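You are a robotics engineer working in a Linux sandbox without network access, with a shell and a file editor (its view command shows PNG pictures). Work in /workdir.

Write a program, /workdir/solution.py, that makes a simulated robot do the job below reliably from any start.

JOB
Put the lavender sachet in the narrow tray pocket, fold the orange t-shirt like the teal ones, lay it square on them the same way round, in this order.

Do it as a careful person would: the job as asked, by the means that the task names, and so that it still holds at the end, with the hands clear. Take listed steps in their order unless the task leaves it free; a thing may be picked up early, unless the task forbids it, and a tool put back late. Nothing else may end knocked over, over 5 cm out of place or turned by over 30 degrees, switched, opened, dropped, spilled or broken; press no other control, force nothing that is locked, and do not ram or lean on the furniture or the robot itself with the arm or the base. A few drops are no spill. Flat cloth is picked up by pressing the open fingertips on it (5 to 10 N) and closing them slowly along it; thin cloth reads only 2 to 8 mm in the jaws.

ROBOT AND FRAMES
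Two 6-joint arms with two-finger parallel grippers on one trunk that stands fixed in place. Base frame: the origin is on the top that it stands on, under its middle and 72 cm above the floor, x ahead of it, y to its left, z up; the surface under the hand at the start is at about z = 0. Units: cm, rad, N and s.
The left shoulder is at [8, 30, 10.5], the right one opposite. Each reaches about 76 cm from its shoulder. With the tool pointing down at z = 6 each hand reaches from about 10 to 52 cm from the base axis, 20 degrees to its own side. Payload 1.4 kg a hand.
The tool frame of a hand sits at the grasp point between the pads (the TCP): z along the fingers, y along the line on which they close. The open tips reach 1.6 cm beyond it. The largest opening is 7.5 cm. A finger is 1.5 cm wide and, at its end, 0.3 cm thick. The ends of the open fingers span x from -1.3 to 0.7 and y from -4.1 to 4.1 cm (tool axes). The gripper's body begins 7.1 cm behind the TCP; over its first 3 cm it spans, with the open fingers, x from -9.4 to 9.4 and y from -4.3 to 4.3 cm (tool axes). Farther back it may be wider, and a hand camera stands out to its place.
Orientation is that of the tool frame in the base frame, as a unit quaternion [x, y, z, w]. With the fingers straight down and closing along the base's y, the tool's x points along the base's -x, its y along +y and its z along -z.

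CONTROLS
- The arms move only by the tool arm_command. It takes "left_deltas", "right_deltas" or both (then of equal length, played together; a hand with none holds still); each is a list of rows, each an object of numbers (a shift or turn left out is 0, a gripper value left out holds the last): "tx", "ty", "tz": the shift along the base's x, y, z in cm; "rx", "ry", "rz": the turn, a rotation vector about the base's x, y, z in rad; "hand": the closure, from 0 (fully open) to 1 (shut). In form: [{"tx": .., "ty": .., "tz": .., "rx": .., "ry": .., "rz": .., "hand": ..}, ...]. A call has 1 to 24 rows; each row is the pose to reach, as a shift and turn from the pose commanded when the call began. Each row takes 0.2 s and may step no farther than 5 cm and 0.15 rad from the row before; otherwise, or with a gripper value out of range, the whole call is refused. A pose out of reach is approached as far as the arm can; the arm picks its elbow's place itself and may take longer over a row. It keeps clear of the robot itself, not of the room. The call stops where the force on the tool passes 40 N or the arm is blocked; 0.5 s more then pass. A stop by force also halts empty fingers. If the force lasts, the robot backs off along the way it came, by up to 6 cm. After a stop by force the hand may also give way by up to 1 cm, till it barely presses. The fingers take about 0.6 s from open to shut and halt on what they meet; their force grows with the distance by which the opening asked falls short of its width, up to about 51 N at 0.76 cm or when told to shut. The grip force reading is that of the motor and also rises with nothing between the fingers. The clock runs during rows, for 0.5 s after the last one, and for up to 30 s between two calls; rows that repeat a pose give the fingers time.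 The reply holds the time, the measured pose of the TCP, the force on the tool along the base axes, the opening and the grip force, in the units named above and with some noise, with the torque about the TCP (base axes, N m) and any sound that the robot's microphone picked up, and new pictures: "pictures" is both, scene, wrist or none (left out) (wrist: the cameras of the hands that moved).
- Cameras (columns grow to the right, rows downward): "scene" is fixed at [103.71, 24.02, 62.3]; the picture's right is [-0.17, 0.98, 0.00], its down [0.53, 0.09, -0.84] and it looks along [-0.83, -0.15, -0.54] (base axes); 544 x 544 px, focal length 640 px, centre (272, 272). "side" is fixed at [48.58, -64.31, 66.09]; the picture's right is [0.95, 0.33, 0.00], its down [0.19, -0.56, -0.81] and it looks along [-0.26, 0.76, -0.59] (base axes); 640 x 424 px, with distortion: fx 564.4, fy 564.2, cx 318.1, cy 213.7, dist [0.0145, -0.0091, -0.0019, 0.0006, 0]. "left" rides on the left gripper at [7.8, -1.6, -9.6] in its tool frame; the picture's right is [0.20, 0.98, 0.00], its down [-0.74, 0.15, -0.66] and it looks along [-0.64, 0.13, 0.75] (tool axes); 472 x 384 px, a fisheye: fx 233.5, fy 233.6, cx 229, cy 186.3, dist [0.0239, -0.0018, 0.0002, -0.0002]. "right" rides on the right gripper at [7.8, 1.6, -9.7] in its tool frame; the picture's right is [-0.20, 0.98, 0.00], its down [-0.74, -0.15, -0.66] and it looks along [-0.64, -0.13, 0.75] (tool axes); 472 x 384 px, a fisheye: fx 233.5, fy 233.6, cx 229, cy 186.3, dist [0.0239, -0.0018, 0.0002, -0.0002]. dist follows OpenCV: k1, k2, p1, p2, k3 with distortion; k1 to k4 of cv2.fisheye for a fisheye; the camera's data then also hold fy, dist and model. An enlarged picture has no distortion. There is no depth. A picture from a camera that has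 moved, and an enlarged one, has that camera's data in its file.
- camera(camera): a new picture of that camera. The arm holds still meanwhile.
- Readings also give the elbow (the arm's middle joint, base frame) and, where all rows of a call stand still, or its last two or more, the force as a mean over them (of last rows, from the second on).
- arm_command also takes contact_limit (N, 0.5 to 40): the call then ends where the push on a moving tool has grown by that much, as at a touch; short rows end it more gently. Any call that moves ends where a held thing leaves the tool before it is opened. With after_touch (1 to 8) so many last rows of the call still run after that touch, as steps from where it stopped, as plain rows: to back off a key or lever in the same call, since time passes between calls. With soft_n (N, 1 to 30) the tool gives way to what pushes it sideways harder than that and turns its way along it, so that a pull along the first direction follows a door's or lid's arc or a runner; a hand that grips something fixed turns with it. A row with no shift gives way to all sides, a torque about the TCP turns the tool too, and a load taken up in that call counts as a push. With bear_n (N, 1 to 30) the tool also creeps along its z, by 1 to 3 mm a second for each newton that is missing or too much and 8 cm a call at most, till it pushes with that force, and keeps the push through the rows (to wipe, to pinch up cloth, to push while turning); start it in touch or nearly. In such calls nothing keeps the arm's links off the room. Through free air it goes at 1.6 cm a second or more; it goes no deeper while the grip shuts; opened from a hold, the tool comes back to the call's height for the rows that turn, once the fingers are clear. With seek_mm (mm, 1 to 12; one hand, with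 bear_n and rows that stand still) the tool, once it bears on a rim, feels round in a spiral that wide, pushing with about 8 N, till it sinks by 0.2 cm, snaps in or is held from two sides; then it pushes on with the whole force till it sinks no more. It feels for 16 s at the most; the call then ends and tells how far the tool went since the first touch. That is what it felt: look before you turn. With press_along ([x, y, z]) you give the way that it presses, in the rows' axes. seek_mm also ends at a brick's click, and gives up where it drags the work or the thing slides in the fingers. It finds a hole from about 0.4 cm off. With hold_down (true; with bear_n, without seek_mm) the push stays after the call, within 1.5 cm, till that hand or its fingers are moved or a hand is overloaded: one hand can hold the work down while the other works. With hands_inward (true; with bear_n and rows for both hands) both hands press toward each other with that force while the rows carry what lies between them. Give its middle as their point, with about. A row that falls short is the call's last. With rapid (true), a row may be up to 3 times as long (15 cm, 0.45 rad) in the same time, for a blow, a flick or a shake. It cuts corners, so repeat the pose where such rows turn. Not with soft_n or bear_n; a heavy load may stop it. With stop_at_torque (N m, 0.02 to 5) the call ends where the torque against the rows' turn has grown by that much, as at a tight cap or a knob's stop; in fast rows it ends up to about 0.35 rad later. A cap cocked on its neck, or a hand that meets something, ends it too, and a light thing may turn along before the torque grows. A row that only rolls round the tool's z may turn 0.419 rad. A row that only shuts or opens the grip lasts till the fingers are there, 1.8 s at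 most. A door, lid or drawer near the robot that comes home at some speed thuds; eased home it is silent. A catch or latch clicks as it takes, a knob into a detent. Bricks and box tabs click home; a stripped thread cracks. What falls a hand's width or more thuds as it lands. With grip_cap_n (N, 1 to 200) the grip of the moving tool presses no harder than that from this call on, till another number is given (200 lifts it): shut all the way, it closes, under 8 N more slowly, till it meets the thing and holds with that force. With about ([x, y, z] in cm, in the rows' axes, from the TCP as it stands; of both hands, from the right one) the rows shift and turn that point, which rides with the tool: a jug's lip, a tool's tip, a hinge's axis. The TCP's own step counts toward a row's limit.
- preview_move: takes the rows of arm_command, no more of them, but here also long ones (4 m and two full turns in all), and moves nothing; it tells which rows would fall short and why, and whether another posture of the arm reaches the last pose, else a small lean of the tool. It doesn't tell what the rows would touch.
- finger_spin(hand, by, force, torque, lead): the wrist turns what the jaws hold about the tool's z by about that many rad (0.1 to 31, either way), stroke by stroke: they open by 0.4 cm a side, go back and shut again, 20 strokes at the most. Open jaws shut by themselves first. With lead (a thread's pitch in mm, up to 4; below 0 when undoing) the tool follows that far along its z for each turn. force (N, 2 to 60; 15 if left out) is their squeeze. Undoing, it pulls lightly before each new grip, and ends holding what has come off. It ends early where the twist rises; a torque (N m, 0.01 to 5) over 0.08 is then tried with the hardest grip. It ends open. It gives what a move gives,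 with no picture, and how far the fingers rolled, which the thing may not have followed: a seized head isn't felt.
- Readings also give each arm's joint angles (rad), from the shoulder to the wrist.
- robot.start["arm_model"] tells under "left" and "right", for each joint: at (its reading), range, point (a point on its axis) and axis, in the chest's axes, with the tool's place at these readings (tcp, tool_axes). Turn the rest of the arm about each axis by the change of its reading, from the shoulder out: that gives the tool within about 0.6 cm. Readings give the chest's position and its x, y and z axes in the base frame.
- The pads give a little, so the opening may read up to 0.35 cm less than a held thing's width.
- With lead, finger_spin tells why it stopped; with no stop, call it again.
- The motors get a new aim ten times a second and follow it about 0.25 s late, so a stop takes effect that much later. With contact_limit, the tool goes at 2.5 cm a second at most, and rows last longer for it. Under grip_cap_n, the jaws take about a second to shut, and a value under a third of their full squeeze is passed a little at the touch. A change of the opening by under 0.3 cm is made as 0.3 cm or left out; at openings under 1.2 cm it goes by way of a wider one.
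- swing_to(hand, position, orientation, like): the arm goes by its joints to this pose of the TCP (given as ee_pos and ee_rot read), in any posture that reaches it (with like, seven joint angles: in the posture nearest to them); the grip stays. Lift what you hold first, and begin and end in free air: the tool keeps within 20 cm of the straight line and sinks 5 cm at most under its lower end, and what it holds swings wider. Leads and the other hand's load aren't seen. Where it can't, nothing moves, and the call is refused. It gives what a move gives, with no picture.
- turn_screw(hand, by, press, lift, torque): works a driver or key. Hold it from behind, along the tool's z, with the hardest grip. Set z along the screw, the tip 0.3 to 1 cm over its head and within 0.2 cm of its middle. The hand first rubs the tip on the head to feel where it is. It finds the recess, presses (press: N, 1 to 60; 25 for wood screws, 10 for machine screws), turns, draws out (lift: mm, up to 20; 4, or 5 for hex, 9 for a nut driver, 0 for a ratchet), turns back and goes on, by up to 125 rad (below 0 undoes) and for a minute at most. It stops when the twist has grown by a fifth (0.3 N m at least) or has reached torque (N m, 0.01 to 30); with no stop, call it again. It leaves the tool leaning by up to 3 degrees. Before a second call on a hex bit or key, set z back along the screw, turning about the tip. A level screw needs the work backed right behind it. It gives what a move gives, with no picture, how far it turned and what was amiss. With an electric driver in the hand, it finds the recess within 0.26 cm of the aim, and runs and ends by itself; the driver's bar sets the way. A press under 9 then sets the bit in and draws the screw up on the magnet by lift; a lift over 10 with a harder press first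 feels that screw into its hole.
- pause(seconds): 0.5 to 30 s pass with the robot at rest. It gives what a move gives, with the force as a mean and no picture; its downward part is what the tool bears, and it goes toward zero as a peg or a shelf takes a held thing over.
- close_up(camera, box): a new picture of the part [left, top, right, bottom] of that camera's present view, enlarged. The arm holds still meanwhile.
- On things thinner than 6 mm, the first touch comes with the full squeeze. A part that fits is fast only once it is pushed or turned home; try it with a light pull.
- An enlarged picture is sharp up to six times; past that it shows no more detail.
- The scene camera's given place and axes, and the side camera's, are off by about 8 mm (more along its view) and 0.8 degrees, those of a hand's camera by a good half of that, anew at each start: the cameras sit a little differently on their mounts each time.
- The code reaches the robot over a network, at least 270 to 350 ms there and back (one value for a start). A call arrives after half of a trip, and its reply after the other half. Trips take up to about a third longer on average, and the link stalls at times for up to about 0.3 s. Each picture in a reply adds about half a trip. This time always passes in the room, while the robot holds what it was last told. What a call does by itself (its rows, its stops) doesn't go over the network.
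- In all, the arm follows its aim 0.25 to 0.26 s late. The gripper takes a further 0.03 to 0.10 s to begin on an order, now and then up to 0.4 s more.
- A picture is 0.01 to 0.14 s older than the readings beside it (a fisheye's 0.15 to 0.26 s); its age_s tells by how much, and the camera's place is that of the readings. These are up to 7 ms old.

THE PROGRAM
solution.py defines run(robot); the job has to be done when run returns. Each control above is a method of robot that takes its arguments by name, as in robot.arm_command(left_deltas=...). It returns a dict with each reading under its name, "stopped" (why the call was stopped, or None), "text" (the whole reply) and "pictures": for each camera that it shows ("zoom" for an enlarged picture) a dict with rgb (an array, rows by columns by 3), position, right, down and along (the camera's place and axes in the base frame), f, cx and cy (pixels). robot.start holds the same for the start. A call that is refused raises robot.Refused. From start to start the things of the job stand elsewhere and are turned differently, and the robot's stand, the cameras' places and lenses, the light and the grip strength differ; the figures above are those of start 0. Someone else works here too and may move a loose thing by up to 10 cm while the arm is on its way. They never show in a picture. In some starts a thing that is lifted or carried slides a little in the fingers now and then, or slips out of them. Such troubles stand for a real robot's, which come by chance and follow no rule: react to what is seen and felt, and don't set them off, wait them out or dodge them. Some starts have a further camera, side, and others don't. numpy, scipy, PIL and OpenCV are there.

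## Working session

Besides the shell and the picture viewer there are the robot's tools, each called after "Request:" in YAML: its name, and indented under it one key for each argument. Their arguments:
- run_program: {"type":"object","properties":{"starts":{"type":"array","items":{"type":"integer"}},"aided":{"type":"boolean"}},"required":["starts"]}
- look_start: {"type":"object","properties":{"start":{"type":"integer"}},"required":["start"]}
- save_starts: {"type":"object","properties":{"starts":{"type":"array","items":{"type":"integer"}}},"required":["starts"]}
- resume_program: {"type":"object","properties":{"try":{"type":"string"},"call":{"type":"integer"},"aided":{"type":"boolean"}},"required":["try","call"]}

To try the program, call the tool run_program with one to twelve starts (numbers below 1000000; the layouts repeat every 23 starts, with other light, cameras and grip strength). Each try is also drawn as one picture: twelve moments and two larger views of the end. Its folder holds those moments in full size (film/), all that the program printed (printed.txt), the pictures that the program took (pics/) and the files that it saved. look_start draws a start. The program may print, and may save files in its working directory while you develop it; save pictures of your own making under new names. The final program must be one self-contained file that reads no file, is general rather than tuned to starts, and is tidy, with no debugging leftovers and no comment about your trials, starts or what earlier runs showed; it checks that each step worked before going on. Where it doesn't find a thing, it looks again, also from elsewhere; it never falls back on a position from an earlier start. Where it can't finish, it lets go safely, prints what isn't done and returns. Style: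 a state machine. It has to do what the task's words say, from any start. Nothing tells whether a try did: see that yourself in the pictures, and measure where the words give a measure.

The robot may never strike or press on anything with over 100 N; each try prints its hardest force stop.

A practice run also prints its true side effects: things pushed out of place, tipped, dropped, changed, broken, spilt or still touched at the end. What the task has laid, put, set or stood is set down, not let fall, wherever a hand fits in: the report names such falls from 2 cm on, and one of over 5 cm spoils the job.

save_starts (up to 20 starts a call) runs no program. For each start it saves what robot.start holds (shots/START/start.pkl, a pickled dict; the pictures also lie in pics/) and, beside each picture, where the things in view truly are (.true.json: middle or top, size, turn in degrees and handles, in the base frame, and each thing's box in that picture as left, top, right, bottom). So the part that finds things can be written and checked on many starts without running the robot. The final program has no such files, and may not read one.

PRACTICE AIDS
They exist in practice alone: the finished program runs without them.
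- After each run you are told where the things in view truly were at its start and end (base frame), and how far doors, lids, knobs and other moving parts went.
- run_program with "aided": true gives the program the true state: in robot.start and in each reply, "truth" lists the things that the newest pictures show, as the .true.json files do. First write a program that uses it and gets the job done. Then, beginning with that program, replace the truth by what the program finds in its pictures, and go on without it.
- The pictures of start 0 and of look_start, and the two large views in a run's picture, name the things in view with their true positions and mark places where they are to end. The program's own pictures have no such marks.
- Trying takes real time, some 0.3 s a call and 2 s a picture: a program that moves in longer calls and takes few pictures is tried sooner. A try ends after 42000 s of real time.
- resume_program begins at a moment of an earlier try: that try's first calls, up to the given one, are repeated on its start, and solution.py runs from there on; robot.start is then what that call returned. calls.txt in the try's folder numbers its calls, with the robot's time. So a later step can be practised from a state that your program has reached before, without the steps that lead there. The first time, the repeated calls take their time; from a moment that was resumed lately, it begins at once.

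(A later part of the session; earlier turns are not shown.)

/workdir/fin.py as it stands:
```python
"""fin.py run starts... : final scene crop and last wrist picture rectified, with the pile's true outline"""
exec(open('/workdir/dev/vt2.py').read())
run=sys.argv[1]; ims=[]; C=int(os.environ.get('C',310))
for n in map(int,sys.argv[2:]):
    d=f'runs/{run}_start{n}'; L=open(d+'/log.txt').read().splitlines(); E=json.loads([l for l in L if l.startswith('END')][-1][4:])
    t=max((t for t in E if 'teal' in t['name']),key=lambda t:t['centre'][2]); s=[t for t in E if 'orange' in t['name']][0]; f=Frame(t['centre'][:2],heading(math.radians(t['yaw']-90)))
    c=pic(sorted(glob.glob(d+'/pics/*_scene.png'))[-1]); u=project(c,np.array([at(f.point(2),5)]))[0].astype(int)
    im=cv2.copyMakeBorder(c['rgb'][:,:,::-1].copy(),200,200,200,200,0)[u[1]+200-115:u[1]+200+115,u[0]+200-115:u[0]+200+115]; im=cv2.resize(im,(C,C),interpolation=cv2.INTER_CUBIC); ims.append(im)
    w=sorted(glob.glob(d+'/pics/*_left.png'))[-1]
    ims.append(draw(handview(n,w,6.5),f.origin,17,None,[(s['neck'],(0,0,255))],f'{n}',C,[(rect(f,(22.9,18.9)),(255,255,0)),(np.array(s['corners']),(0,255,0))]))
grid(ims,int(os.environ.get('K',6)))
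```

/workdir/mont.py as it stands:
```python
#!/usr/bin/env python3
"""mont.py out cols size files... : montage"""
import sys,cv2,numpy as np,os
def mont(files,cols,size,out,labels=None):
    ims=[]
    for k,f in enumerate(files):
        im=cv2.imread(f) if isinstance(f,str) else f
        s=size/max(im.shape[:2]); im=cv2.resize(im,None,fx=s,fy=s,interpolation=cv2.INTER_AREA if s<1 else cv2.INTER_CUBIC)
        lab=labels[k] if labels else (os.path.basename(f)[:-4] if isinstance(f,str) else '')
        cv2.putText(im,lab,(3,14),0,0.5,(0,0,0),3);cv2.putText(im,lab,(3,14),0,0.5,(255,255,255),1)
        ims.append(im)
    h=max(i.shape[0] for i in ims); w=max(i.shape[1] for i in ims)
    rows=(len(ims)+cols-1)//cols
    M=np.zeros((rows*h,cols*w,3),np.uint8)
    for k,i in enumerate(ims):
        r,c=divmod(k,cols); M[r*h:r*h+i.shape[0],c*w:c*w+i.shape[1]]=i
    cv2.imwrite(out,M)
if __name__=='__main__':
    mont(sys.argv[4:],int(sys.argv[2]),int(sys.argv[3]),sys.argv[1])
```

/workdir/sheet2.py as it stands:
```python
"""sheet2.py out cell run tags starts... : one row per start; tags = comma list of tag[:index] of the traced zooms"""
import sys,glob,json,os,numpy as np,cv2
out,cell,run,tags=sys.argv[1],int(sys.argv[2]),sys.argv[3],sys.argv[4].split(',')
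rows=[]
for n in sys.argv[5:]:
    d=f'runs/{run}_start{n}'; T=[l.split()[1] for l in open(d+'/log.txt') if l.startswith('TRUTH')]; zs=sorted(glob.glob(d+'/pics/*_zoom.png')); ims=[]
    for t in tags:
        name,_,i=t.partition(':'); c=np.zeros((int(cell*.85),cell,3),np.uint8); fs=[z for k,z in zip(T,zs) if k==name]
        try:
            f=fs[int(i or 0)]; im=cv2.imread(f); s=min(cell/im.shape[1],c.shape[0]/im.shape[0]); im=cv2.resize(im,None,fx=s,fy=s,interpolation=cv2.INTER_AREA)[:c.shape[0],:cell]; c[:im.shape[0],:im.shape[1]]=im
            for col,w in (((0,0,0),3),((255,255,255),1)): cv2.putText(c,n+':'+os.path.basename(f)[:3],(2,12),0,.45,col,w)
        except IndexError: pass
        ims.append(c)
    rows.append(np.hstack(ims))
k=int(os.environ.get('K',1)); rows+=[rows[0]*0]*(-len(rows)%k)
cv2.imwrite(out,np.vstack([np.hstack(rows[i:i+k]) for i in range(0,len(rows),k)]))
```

View /tmp/a.png

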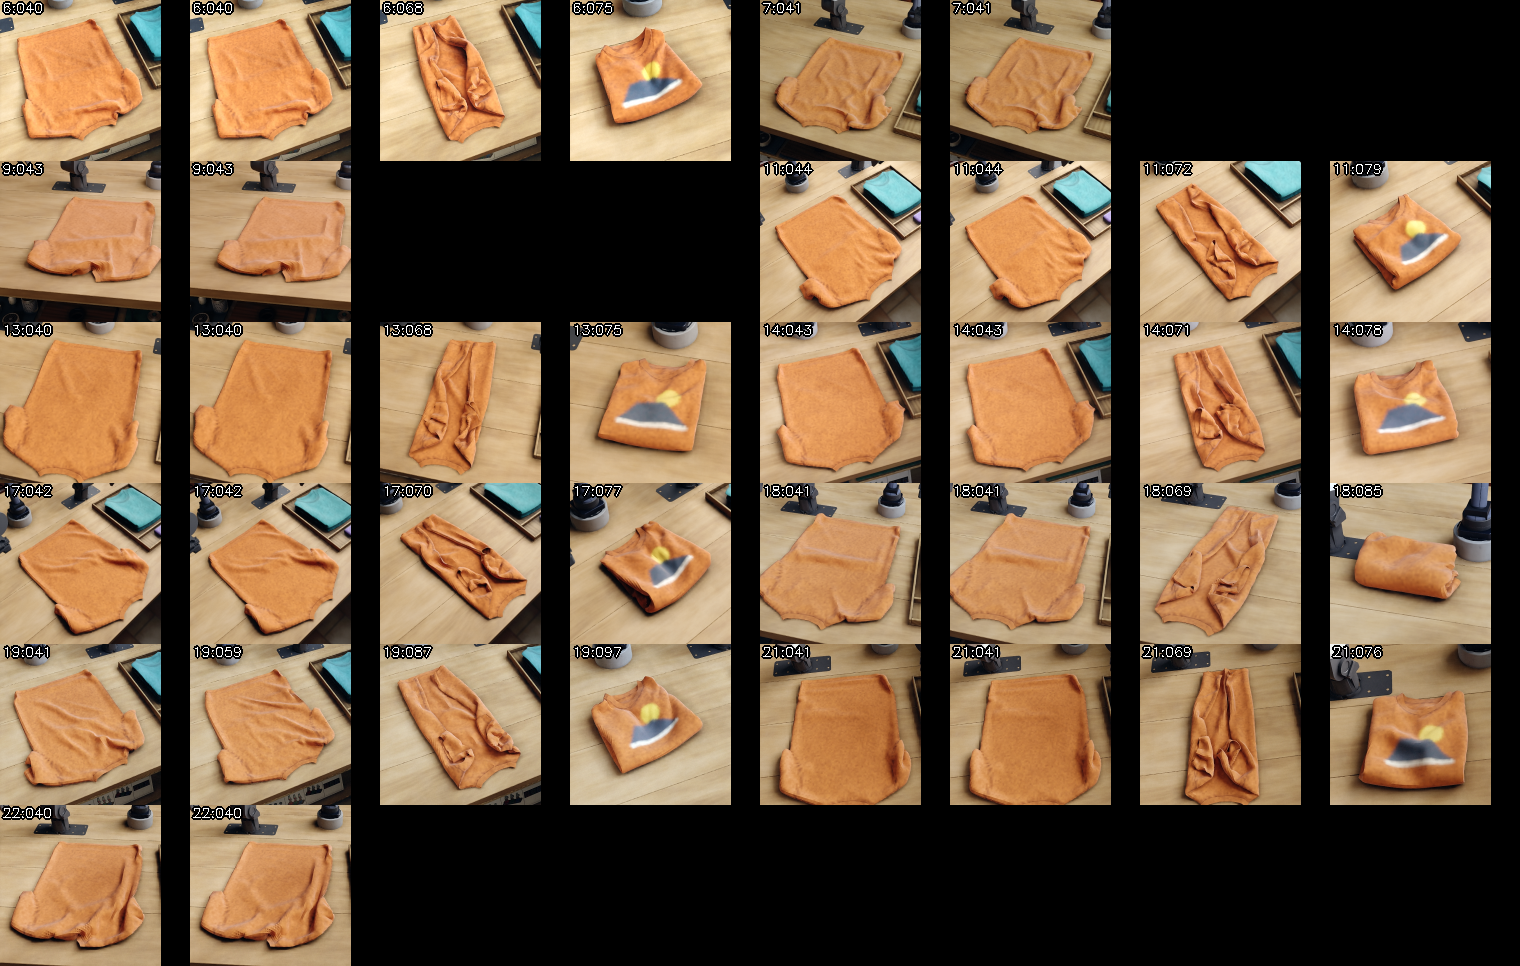

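```bash
cd /workdir && K=1 python sheet2.py /tmp/a.png 380 016 take_first_sleeve:0,spread_by_hem:0,check_flat:0 7 9 22 && cp /tmp/a.png /tmp/b.png; for n in 7 9 22 21 2; do echo == $n; grep -n -A14 "STATE spread_by_hem" runs/016_start$n/log.txt 2>/dev/null | grep -v TRUTH | head -14 | cut -c1-220; done
```

```text
== 7
34:STATE spread_by_hem
35-[81.2 real 23] n9 gap31.5 l cmd[26.0, 13.1, 19.0] at[26.6, 12.8, 18.8] Fz1.5 w2.77 r cmd[26.0, -38.9, 19.0] at[26.4, -38.8, 19.4] Fz2.6 w2.76 scene
37-[84.7 real 9] n8 gap14.8 l cmd[29.4, 5.9, 4.8] at[29.8, 5.9, 5.3] Fz1.8 w4.07 r cmd[24.3, -22.0, 4.8] at[24.6, -22.2, 5.1] Fz1.9 w4.03 right/left
38-  GRIP left [29.2, 6.9] moved [0.8, -0.4] corner1 scene_err [-0.4, 0.9] wrist_err [0.4, 0.6] yaw 16 z [-0.0, -0.0, -1.0]
39-  GRIP right [24.7, -22.3] moved [1.9, 0.6] corner0 scene_err [-1.4, -0.5] wrist_err [0.5, 0.1] yaw -37 z [-0.0, 0.0, -1.0]
40-[89.8 real 156] n13 gap13.7 l cmd[30.3, 5.5, -0.9] at[30.7, 4.5, 0.1] Fz4.2 w0.31 r cmd[26.2, -21.4, -0.9] at[26.9, -20.7, 0.4] Fz11.7 w0.42 
41-[95.7 real 192] n24 gap13.7 l cmd[54.4, 0.4, 37.5] at[54.9, -0.2, 36.3] Fz-0.7 w0.31 r cmd[54.4, -26.1, 37.5] at[54.7, -25.7, 37.1] Fz2.8 w0.4 
42-[100.2 real 114] n18 gap13.5 l cmd[17.9, 0.4, 1.4] at[18.3, -0.0, 1.2] Fz1.0 w0.3 r cmd[17.9, -26.1, 1.4] at[18.2, -25.9, 1.5] Fz1.7 w0.4 
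43-[103.3 real 76] n7 gap13.3 l cmd[17.9, 0.4, 8.4] at[18.0, 0.6, 7.7] Fz-2.5 w2.79 r cmd[18.8, -25.9, 8.4] at[18.6, -25.9, 7.9] Fz-3.2 w2.83 
44-STATE check_flat
45-[105.3 real 15] n6 gap19.8 l cmd[26.0, 13.1, 19.0] at[26.0, 13.1, 18.5] Fz-1.3 w2.79 r cmd[26.0, -38.9, 19.0] at[25.9, -38.8, 18.9] Fz-4.5 w2.83 scene
47-  collar [[29.7, 8.2], [30.9, -2.3]]
48-  MEASURE hem [15.4, -14.4] dir 4.7 flat False area 1352 neck s,t [40.3, -0.4]
49:STATE spread_by_hem
== 9
35:STATE spread_by_hem
36-[77.8 real 17] n9 gap31.5 l cmd[26.0, 11.0, 19.0] at[26.6, 10.9, 19.0] Fz2.9 w2.78 r cmd[26.0, -41.0, 19.0] at[26.4, -41.0, 19.1] Fz3.1 w2.78 scene
38-[81.1 real 9] n8 gap14.8 l cmd[29.6, 2.4, 4.8] at[29.9, 2.4, 5.4] Fz2.4 w4.06 r cmd[24.7, -25.5, 4.8] at[24.9, -25.6, 5.2] Fz1.8 w4.06 right/left
39-  GRIP left [30.5, 4.1] moved [1.9, 0.3] corner1 scene_err [-1.5, -0.1] wrist_err [0.5, 0.2] yaw 17 z [-0.0, -0.0, -1.0]
40-  GRIP right [24.9, -26.5] moved [1.7, -0.1] corner0 scene_err [-1.5, -0.1] wrist_err [0.2, -0.2] yaw -37 z [-0.0, 0.0, -1.0]
41-[86.1 real 155] n13 gap15.0 l cmd[31.5, 2.7, -0.9] at[31.7, 2.0, 0.2] Fz4.1 w0.32 r cmd[26.4, -25.6, -0.9] at[27.2, -24.8, -0.0] Fz6.8 w0.35 
42-[91.8 real 188] n24 gap15.3 l cmd[54.2, -1.8, 37.5] at[54.6, -2.0, 36.1] Fz-8.4 w0.32 r cmd[54.2, -28.3, 37.5] at[54.2, -27.9, 37.6] Fz1.1 w0.35 
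43-[96.2 real 109] n18 gap13.3 l cmd[17.7, -1.8, 1.4] at[18.1, -2.0, 1.3] Fz-1.1 w0.32 r cmd[17.7, -28.3, 1.4] at[17.9, -28.1, 1.6] Fz1.0 w0.32 
44-[99.3 real 64] n7 gap14.6 l cmd[17.7, -1.8, 8.4] at[17.8, -1.5, 7.7] Fz-2.2 w2.75 r cmd[19.3, -28.1, 8.4] at[19.1, -28.1, 8.1] Fz-2.6 w2.78 
45-STATE check_flat
46-[101.5 real 10] n7 gap19.9 l cmd[26.0, 11.0, 19.0] at[26.0, 10.8, 18.3] Fz-1.8 w2.75 r cmd[26.0, -41.0, 19.0] at[25.9, -40.9, 18.8] Fz-2.0 w2.78 scene
48-  collar [[30.1, 4.6], [28.6, -2.7]]
49-  MEASURE hem [15.9, -14.9] dir 1.0 flat False area 1345 neck s,t [35.9, 0.1]
50:STATE spread_by_hem
== 22
32:STATE spread_by_hem
33-[76.7 real 16] n9 gap31.5 l cmd[26.0, 12.4, 19.0] at[26.5, 12.4, 19.1] Fz1.4 w2.76 r cmd[26.0, -39.6, 19.0] at[26.2, -40.0, 18.9] Fz2.5 w2.83 scene
35-[80.0 real 9] n8 gap14.9 l cmd[29.0, 0.6, 4.8] at[29.3, 0.5, 5.6] Fz2.9 w4.07 r cmd[25.3, -27.6, 4.8] at[25.5, -27.7, 5.3] Fz2.1 w4.05 right/left
36-  GRIP left [29.5, 2.9] moved [1.6, 1.0] corner1 scene_err [-1.3, -1.8] wrist_err [0.3, -0.8] yaw 19 z [-0.0, -0.0, -1.0]
37-  GRIP right [25.9, -26.7] moved [2.0, 1.9] corner0 scene_err [-1.6, -2.1] wrist_err [0.4, -0.2] yaw -34 z [-0.0, 0.0, -1.0]
38-[85.9 real 150] n13 gap14.0 l cmd[30.6, 1.6, -0.9] at[31.0, 0.5, 0.4] Fz5.4 w0.35 r cmd[27.3, -25.7, -0.9] at[28.1, -25.1, 0.1] Fz7.8 w0.28 
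39-[91.6 real 177] n24 gap14.0 l cmd[54.0, -0.4, 37.5] at[54.6, -0.7, 36.1] Fz0.5 w0.32 r cmd[54.0, -26.9, 37.5] at[54.3, -26.5, 37.0] Fz6.0 w0.25 
40-[96.0 real 113] n18 gap13.3 l cmd[17.5, -0.4, 1.4] at[18.0, -0.9, 1.4] Fz0.6 w0.32 r cmd[17.5, -26.9, 1.4] at[17.5, -26.7, 1.6] Fz1.5 w0.28 
41-[99.5 real 75] n7 gap14.8 l cmd[17.5, -0.4, 8.4] at[17.4, -0.0, 7.8] Fz-3.5 w2.76 r cmd[19.0, -26.5, 8.4] at[18.8, -26.5, 8.1] Fz-2.4 w2.83 
42-STATE check_flat
43-[101.5 real 6] n6 gap20.4 l cmd[26.0, 12.4, 19.0] at[26.0, 12.5, 18.3] Fz-2.1 w2.76 r cmd[26.0, -39.6, 19.0] at[26.0, -39.4, 19.0] Fz-3.7 w2.83 scene
45-  collar [[30.0, 3.0], [28.4, -2.9]]
46-  MEASURE hem [14.9, -14.1] dir -2.4 flat False area 1305 neck s,t [38.9, 2.2]
47:STATE spread_by_hem
== 21
33:STATE spread_by_hem
34-[82.0 real 20] n9 gap31.6 l cmd[26.0, 9.7, 19.0] at[26.4, 9.6, 19.0] Fz1.5 w2.77 r cmd[26.0, -42.3, 19.0] at[26.5, -42.4, 19.0] Fz3.0 w2.77 scene
36-[85.4 real 10] n8 gap13.7 l cmd[28.6, -1.6, 4.8] at[28.7, -1.5, 5.5] Fz1.3 w4.08 r cmd[24.9, -28.5, 4.8] at[25.2, -28.8, 5.0] Fz1.9 w4.08 right/left
37-  GRIP left [29.2, 0.0] moved [1.7, 0.3] corner1 scene_err [-2.0, -1.2] wrist_err [-0.3, -0.9] yaw 19 z [-0.0, -0.0, -1.0]
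38-  GRIP right [25.2, -28.8] moved [1.7, 0.7] corner0 scene_err [-1.6, -1.9] wrist_err [0.1, -1.2] yaw -34 z [-0.0, 0.0, -1.0]
39-[91.2 real 147] n13 gap13.2 l cmd[30.3, -1.3, -0.9] at[30.6, -2.3, 0.5] Fz5.5 w0.4 r cmd[26.7, -27.8, -0.9] at[27.4, -27.2, 0.1] Fz8.2 w0.32 
40-[96.9 real 163] n24 gap13.2 l cmd[54.8, -3.1, 40.0] at[55.4, -3.5, 38.8] Fz6.1 w0.4 r cmd[54.8, -29.6, 40.0] at[55.3, -29.2, 39.4] Fz7.7 w0.32 
41-[101.6 real 114] n19 gap12.7 l cmd[16.1, -3.1, 1.4] at[16.4, -3.5, 1.3] Fz-0.6 w0.39 r cmd[16.1, -29.6, 1.4] at[16.2, -29.2, 1.6] Fz-0.1 w0.32 
42-[104.4 real 56] n7 gap14.5 l cmd[16.1, -3.1, 8.4] at[16.2, -2.8, 7.7] Fz-2.2 w2.81 r cmd[19.4, -29.4, 8.4] at[19.2, -29.5, 8.0] Fz-1.6 w2.83 
43-STATE check_flat
44-[106.7 real 7] n7 gap19.5 l cmd[26.0, 9.7, 19.0] at[26.3, 9.7, 18.5] Fz-2.7 w2.81 r cmd[26.0, -42.3, 19.0] at[25.8, -42.2, 18.8] Fz-2.7 w2.83 scene
46-  collar [[31.6, 6.2], [31.5, -4.0]]
47-  MEASURE hem [12.6, -15.9] dir -2.5 flat True area 1412 neck s,t [42.9, 1.4]
== 2
```

View /tmp/b.png

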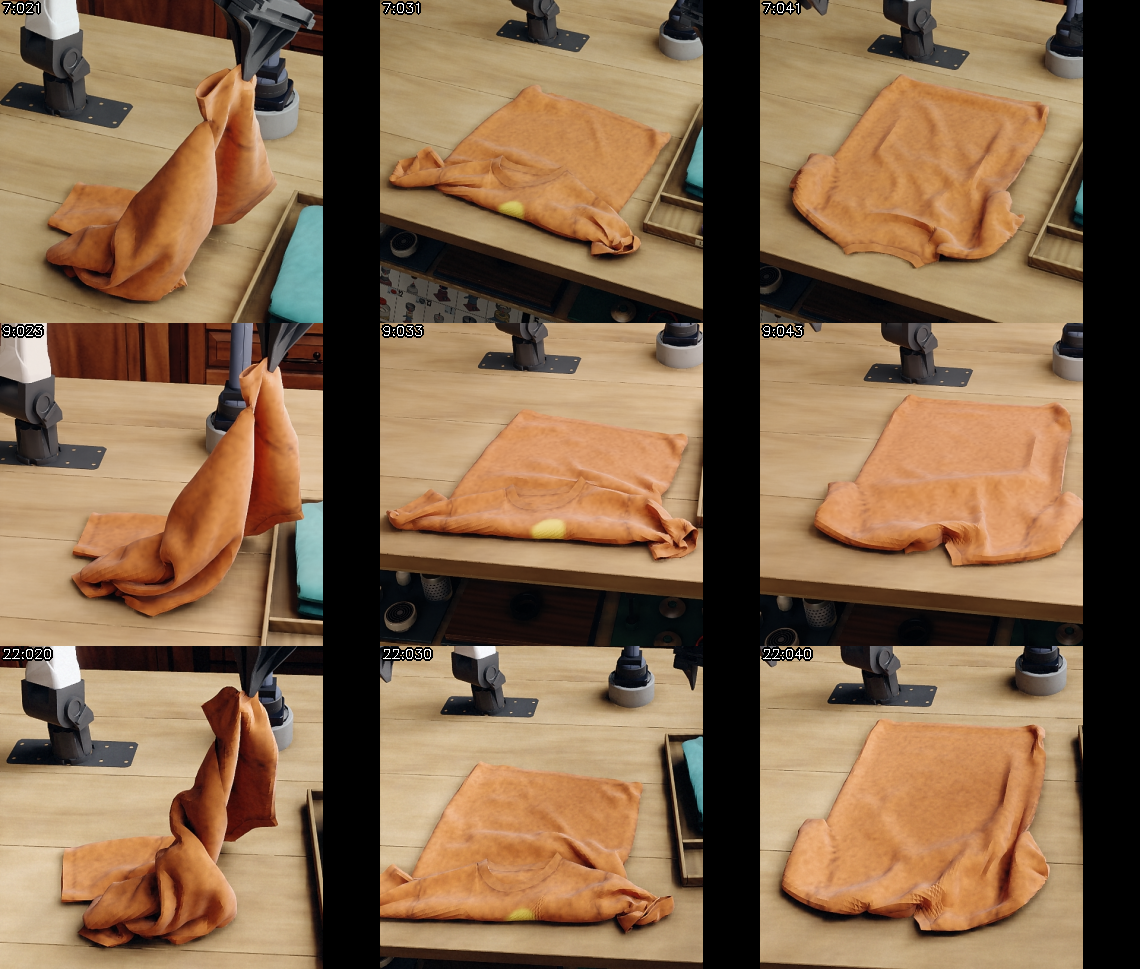

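```bash
cd /workdir && for d in runs/014_start* runs/015_start* runs/016_start*; do [ -f $d/log.txt ] && echo $(basename $d) $(grep -h MEASURE $d/log.txt | sed 's/MEASURE//; s/area//; s/neck s,t/N/' | tr '\n' ';' | cut -c1-230); done; grep -n "near + " src_014/d_job.py src_015/d_job.py
```

```text
014_start0
014_start1 hem [17.0, 0.7] dir 6.3 len 43.0 width 29.7 1424 N [41.7, -2.3];
014_start10 hem [19.6, -9.1] dir -0.4 len 43.8 width 29.0 1416 N [42.4, 1.0]; hem [19.8, -11.2] dir 3.8 len 43.0 width 18.2 852 N [41.4, -0.3];
014_start12 hem [15.9, 2.6] dir 1.7 len 43.3 width 28.3 1436 N [42.4, 1.1];
014_start14 hem [17.1, 0.9] dir 0.1 len 43.1 width 28.7 1411 N [42.2, 0.4]; hem [16.8, 0.2] dir 1.2 len 43.5 width 16.5 827 N [41.9, 0.0];
014_start15 hem [11.6, 2.3] dir -1.4 len 42.7 width 27.0 1321 N [41.9, 0.1]; hem [12.4, 1.8] dir 1.9 len 41.3 width 19.6 776 N [40.6, -1.6];
014_start2
014_start20 hem [16.8, 1.8] dir 3.9 len 42.9 width 27.6 1333 N [42.0, -0.2];
014_start3 hem [17.1, -3.5] dir -1.0 len 42.2 width 28.8 1361 N [41.8, 0.1]; hem [16.8, -4.0] dir -0.2 len 41.8 width 18.8 852 N [41.2, -0.5];
014_start4 hem [16.9, -3.4] dir -1.4 len 39.6 width 27.7 1287 N [37.9, 1.4];
014_start5 hem [19.8, -7.4] dir -0.2 len 42.0 width 28.9 1338 N [40.8, -1.0];
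014_start8 hem [16.0, -4.5] dir -2.3 len 43.0 width 29.4 1423 N [41.9, 1.4];
015_start0 hem [16.3, -3.7] dir -0.1 len 43.7 width 29.3 1395 N [43.1, -0.7]; hem [16.1, -4.9] dir 2.9 len 43.6 width 14.4 753 N [42.3, -1.8];
015_start1 hem [15.8, 0.9] dir -4.0 len 42.4 width 28.5 1376 N [39.3, 6.5]; hem [15.9, 0.6] dir -2.3 len 41.8 width 13.2 769 N [38.9, 5.4];
015_start10 hem [19.3, -10.1] dir 2.5 len 43.0 width 27.6 1366 N [41.7, 0.4]; hem [20.0, -10.9] dir 4.1 len 42.5 width 15.5 780 N [41.1, 1.0];
015_start12 hem [15.5, 2.4] dir 0.0 len 41.7 width 28.3 1392 N [40.4, 2.4]; hem [16.4, 1.5] dir 2.6 len 41.2 width 17.2 815 N [40.3, 1.9];
015_start14
015_start15 hem [11.2, 4.1] dir -2.1 len 41.8 width 27.1 1294 N [42.0, -1.0]; hem [13.0, 4.3] dir 2.5 len 39.2 width 15.8 710 N [38.7, -3.7];
015_start2 hem [17.4, -14.3] dir -1.2 len 42.7 width 29.1 1430 N [41.7, 0.5]; hem [17.2, -14.5] dir -0.1 len 42.7 width 14.2 811 N [41.3, -1.0]; hem [18.6, -14.4] dir -2.3 len 42.7 width 15.8 861 N [41.9, 1.1]; hem [20.0, -14.3]
015_start20
015_start3 hem [17.6, -2.8] dir -2.1 len 41.0 width 27.6 1314 N [40.7, 1.7]; hem [16.8, -3.3] dir -0.4 len 41.7 width 15.7 779 N [41.4, 0.8];
015_start4 hem [15.8, -3.7] dir -0.2 len 41.6 width 26.8 1340 N [41.2, 1.4]; hem [15.7, -4.4] dir 1.6 len 41.1 width 13.7 708 N [40.7, 0.9];
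015_start5 hem [19.1, -7.5] dir 2.0 len 42.8 width 27.4 1311 N [42.1, 0.6]; hem [21.6, -7.0] dir -4.4 len 39.2 width 18.0 719 N [38.2, 4.1]; hem [22.5, -6.2] dir -5.7 len 39.9 width 17.6 718 N [39.0, 5.0]; hem [25.3, -5.7] dir -6
015_start8 hem [15.2, -4.6] dir -0.4 len 43.6 width 27.9 1432 N [42.8, 1.4]; hem [14.9, -4.9] dir -0.2 len 43.7 width 15.2 839 N [42.6, 1.4];
016_start11 hem [15.2, -4.7] dir 2.5 flat True 1330 N [41.7, 0.6];
016_start13 hem [10.6, 2.3] dir 2.3 flat True 1377 N [42.5, 0.0];
016_start14 hem [15.2, 1.8] dir -0.3 flat True 1428 N [42.5, 0.4];
016_start16
016_start17 hem [15.2, 2.5] dir 3.6 flat True 1415 N [42.3, -0.2];
016_start18 hem [10.2, -9.4] dir -1.5 flat True 1397 N [41.1, -0.2];
016_start19 hem [15.6, 3.0] dir 2.8 flat False 1434 N [41.5, 2.4]; hem [15.8, 3.0] dir 1.0 flat False 1388 N [40.2, 3.9]; hem [16.2, 1.1] dir 7.9 flat True 1402 N [40.4, 0.4];
016_start21 hem [12.6, -15.9] dir -2.5 flat True 1412 N [42.9, 1.4];
016_start22 hem [14.9, -14.1] dir -2.4 flat False 1305 N [38.9, 2.2];
016_start6 hem [14.8, -5.0] dir 2.9 flat True 1311 N [40.6, -0.2];
016_start7 hem [15.4, -14.4] dir 4.7 flat False 1352 N [40.3, -0.4];
016_start9 hem [15.9, -14.9] dir 1.0 flat False 1345 N [35.9, 0.1];
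src_014/d_job.py:358:        self.carry(self.shifted(HANDS, lambda hand: 2 * hem.along, 6.4, rows=2), self.abreast(near + 24, span, 28.5),
src_014/d_job.py:359:                   self.abreast(near + 41, span, 46), self.abreast(near + 43, span, 45, rows=3),
src_014/d_job.py:360:                   self.abreast(near + 36.5, span, 37.5), self.abreast(near + 18, span, 17.5),
src_014/d_job.py:361:                   self.abreast(near + 6, span, 5.5, R), self.abreast(near, span, 1.4, R, rows=3))
src_014/d_job.py:435:        held = max(near + 5.5, 3.5)
src_014/d_job.py:443:        end = Frame(self.pile.point(held - (near + far + PILE[0]) / 2), self.pile.along)
src_015/d_job.py:362:        self.carry(self.shifted(HANDS, lambda hand: 2 * hem.along, 6.4, rows=2), self.abreast(near + 24, span, 28.5),
src_015/d_job.py:363:                   self.abreast(near + 41, span, 46), self.abreast(near + 43, span, 45, rows=3),
src_015/d_job.py:364:                   self.abreast(near + 36.5, span, 37.5), self.abreast(near + 18, span, 17.5),
src_015/d_job.py:365:                   self.abreast(near + 6, span, 5.5, R), self.abreast(near, span, 1.4, R, rows=3))
src_015/d_job.py:430:        held = max(near + 5.5, 3.5)
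src_015/d_job.py:438:        end = Frame(self.pile.point(held - (near + far + PILE[0]) / 2), self.pile.along)
```

```bash
cd /workdir && python mont.py /tmp/b.png 3 500 runs/016_start9/pics/043_zoom.png runs/016_start22/pics/040_zoom.png runs/016_start7/pics/041_zoom.png; ls runs/016_start9/film | head -20; cat runs/016_start9/calls.txt | sed -n 15,45p | cut -c1-150
```

```text
00_0s.png
01_10s.png
02_14s.png
03_25s.png
04_36s.png
05_52s.png
06_53s.png
07_68s.png
08_78s.png
09_92s.png
10_99s.png
11_102s.png
15 51.9 s arm_command
16 52.9 s arm_command
17 53.3 s close_up
18 58.8 s arm_command
19 62.6 s arm_command
20 68.2 s arm_command
21 71.7 s arm_command
22 75.2 s arm_command
23 77.8 s arm_command
24 78.3 s close_up
25 81.1 s arm_command
26 86.1 s arm_command
27 91.8 s arm_command
28 96.2 s arm_command
29 99.3 s arm_command
30 101.5 s arm_command
31 102.0 s close_up
```

View /tmp/b.png

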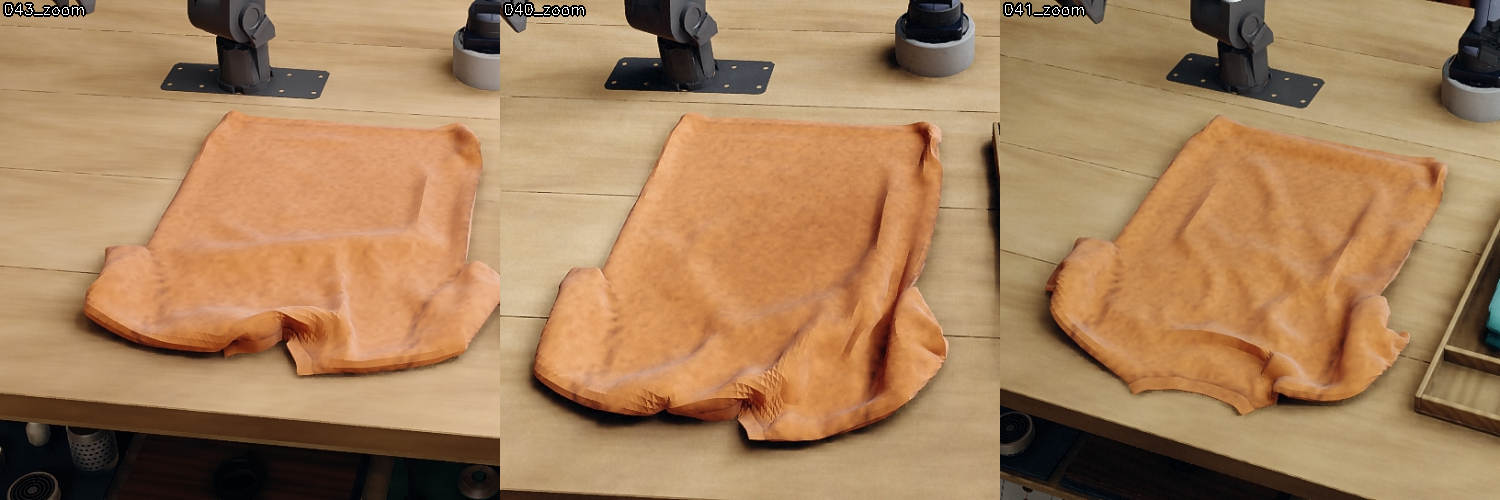

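```bash
cd /workdir && python pk.py 016 6 11 13 14 17 19 21 2>&1 | cut -c1-260; python fin.py 016 6 11 13 14 17 19 21 && cp /tmp/a.png /tmp/b.png
```

```text
== 6 VARIANT 1.8 4.5 4.0 2.4 0.1 dir 2.9 PILE err s -0.3 t -0.3 yaw 0.9 pocket -0.3
  table  near [[-0.2, 6.3], [-0.2, -9.2]] far [[16.7, 9.6], [18.6, -10.2]] hem [[0.5, -2.9], [1.9, -0.8]] neck [-1.4, -1.7, 1.9] top 5.1 0.25
   ['extents [-2.9, 19.5, -9.6, 9.2]', 'extents [3.0, 6.0, -9.5, 7.2]'] [[4.5, 8.0], [4.5, -9.5]]
   hands [([4.7, 3.5, 0.8], 'w0.8'), ([4.7, -5.2, 0.9], 'w0.8')]   hands [([-4.2, 3.6, 7.5], 'w0.76'), ([-4.1, -6.2, 7.4], 'w0.76')]
  held   near [[-11.7, 3.1], [-8.2, -9.3]] far [[6.7, 10.8], [10.0, -8.8]] hem [[-8.3, -3.9], [-6.8, -0.1]] neck [-9.8, -1.9, 6.2] top 11.0 0.23
  end    near [[-10.2, 5.7], [-8.9, -9.4]] far [[6.8, 10.9], [10.1, -8.8]] hem [[-8.5, -3.7], [-6.8, -0.1]] neck [-10.0, -1.8, 5.7] top 10.3 0.25
== 11 VARIANT 2.8 4.5 4.0 1.9 0.0 dir 2.5 PILE err s -0.7 t 0.7 yaw -0.6 pocket -0.7
  table  near [[-1.2, 8.6], [0.1, -8.9]] far [[17.9, 10.2], [19.2, -9.5]] hem [[2.0, -2.9], [3.9, 5.0]] neck [-0.7, 1.6, 0.6] top 4.2 0.26
   ['extents [-0.8, 20.1, -10.1, 9.4]', 'extents [3.0, 6.0, -9.8, 8.6]'] [[4.5, 8.7], [4.5, -9.1]]
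   hands [([4.5, 3.6, 0.7], 'w0.73'), ([4.6, -3.9, 1.1], 'w0.62')]   hands [([-5.9, 5.3, 6.8], 'w0.7'), ([-5.9, -3.9, 7.8], 'w0.6')]
  held   near [[-13.5, 5.3], [-9.2, -8.0]] far [[5.9, 11.5], [8.0, -7.3]] hem [[-8.3, -2.2], [-6.6, 5.1]] neck [-11.1, 1.2, 5.0] top 10.5 0.22
  end    near [[-13.1, 6.6], [-9.7, -11.4]] far [[5.8, 11.2], [8.3, -7.4]] hem [[-8.7, -3.6], [-7.0, 5.3]] neck [-11.8, -0.7, 4.4] top 9.1 0.26
== 13 VARIANT 1.8 4.0 4.6 2.4 0.1 dir 2.3 PILE err s -0.7 t -0.4 yaw 0.6 pocket -0.8
  table  near [[-1.2, 6.8], [0.6, -10.5]] far [[19.5, 8.1], [19.9, -9.4]] hem [[2.8, -2.2], [1.4, 0.2]] neck [-0.7, -1.3, 0.2] top 4.1 0.26
   ['extents [-1.3, 20.3, -9.7, 8.3]', 'extents [2.5, 5.5, -9.5, 8.1]'] [[4.0, 7.8], [4.0, -10.0]]
   hands [([4.0, 3.8, 0.6], 'w0.81'), ([4.2, -5.5, 1.1], 'w0.71')]   hands [([-6.4, 5.0, 7.6], 'w0.71'), ([-6.3, -5.7, 7.8], 'w0.43')]
  held   near [[-12.6, 6.4], [-10.4, -7.4]] far [[7.0, 10.7], [9.3, -6.7]] hem [[-7.8, -0.7], [-9.2, 1.6]] neck [-11.0, -0.3, 4.9] top 10.4 0.24
  end    near [[-12.5, 7.5], [-9.7, -8.9]] far [[7.1, 10.8], [9.4, -6.7]] hem [[-7.8, -0.7], [-9.2, 1.5]] neck [-11.3, -0.4, 4.8] top 9.1 0.25
== 14 VARIANT 2.8 5.0 3.6 2.4 0.1 dir -0.3 PILE err s -0.5 t -0.0 yaw 2.4 pocket -0.6
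  table  near [[0.7, 8.4], [-0.6, -7.3]] far [[20.2, 8.4], [19.3, -9.4]] hem [[2.1, -2.5], [2.7, 0.9]] neck [-0.3, 0.7, 0.2] top 4.2 0.27
   ['extents [-0.8, 21.2, -10.3, 9.1]', 'extents [3.5, 6.4, -9.7, 8.5]'] [[5.1, 8.4], [5.1, -9.6]]
   hands [([5.3, 2.9, 0.9], 'w0.78'), ([5.4, -4.0, 0.8], 'w0.68')]   hands [([-6.0, 4.3, 7.5], 'w0.74'), ([-5.5, -4.8, 8.3], 'w0.67')]
  held   near [[-11.6, 7.0], [-11.0, -6.8]] far [[7.6, 9.3], [7.8, -8.5]] hem [[-9.3, -2.2], [-8.1, 0.6]] neck [-11.4, 0.2, 4.8] top 10.5 0.22
  end    near [[-12.0, 8.3], [-11.3, -8.6]] far [[7.9, 9.3], [8.0, -8.5]] hem [[-9.3, -2.0], [-8.1, 0.6]] neck [-11.7, 0.2, 4.4] top 8.8 0.26
== 17 VARIANT 2.8 4.0 4.6 1.9 0.0 dir 3.6 PILE err s -0.5 t -0.4 yaw 1.9 pocket -0.4
  table  near [[-1.4, 7.4], [-1.0, -9.4]] far [[19.0, 8.5], [19.1, -9.6]] hem [[2.5, -2.6], [2.4, 0.4]] neck [-1.7, -0.7, 0.2] top 5.0 0.29
   ['extents [-2.3, 20.1, -9.2, 11.0]', 'extents [2.5, 5.5, -8.6, 10.1]'] [[4.0, 9.7], [4.0, -8.9]]
   hands [([4.2, 5.1, 0.5], 'w0.73'), ([4.3, -3.9, 1.0], 'w0.73')]   hands [([-5.6, 4.6, 7.2], 'w0.51'), ([-5.5, -5.8, 8.0], 'w0.7')]
  held   near [[-10.7, 8.3], [-9.9, -9.5]] far [[8.2, 9.2], [8.9, -9.9]] hem [[-7.2, -3.1], [-7.1, 0.7]] neck [-11.4, -0.8, 5.6] top 9.9 0.26
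  end    near [[-11.6, 7.7], [-10.4, -10.1]] far [[8.1, 9.2], [9.0, -10.0]] hem [[-7.3, -3.1], [-7.2, 0.6]] neck [-11.7, -1.4, 4.9] top 9.3 0.28
== 19 VARIANT 2.8 4.5 4.0 2.4 0.1 dir 7.9 PILE err s -0.4 t -0.6 yaw 1.0 pocket -0.4
  table  near [[-3.4, 2.4], [1.4, -10.7]] far [[18.5, 9.1], [20.8, -11.4]] hem [[3.2, -6.2], [5.4, -1.4]] neck [-1.5, -2.2, 0.2] top 4.7 0.29
   ['extents [-1.5, 22.3, -12.3, 9.7]', 'extents [3.0, 6.0, -12.4, 7.6]'] [[4.6, 7.4], [4.5, -12.3]]
   hands [([4.7, 1.5, 0.7], 'w0.76'), ([4.8, -6.4, 1.4], 'w0.62')]   hands [([-6.5, 3.1, 7.6], 'w0.74'), ([-6.3, -6.2, 8.7], 'w0.55')]
  held   near [[-13.3, 6.4], [-9.7, -9.6]] far [[4.7, 11.4], [10.4, -8.4]] hem [[-7.4, -5.2], [-6.1, 0.0]] neck [-12.3, -1.5, 4.9] top 10.8 0.27
  end    near [[-14.5, 5.1], [-10.9, -10.4]] far [[4.8, 11.5], [10.6, -8.4]] hem [[-7.7, -5.9], [-6.1, -0.6]] neck [-12.4, -2.7, 3.3] top 9.2 0.29
== 21 VARIANT 1.8 4.0 4.6 1.9 0.0 dir -2.5 PILE err s -0.5 t -1.2 yaw 1.6 pocket -0.5
  table  near [[-0.4, 10.9], [-0.8, -7.5]] far [[20.4, 9.7], [18.3, -8.9]] hem [[3.0, -1.4], [2.9, 2.6]] neck [-0.8, 2.9, 0.2] top 4.3 0.28
   ['extents [-1.5, 20.6, -10.4, 10.4]', 'extents [2.5, 5.5, -9.2, 10.5]'] [[4.0, 9.9], [4.0, -9.1]]
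   hands [([4.0, 4.5, 1.5], 'w0.68'), ([4.0, -5.8, 1.3], 'w2.52')]   hands [([-6.2, 4.7, 6.9], 'w0.66'), ([-5.9, -6.0, 7.3], 'w1.57')]
  held   near [[-11.0, 7.1], [-7.0, -8.2]] far [[7.9, 10.1], [8.7, -6.0]] hem [[-3.6, -3.2], [-6.7, -0.4]] neck [-9.1, 0.6, 4.9] top 10.9 0.22
  end    near [[-10.9, 8.0], [-7.9, -10.0]] far [[10.2, 6.6], [6.7, -11.2]] hem [[-4.2, -3.8], [-6.5, -0.3]] neck [-10.7, -0.7, 4.9] top 10.0 0.26
```

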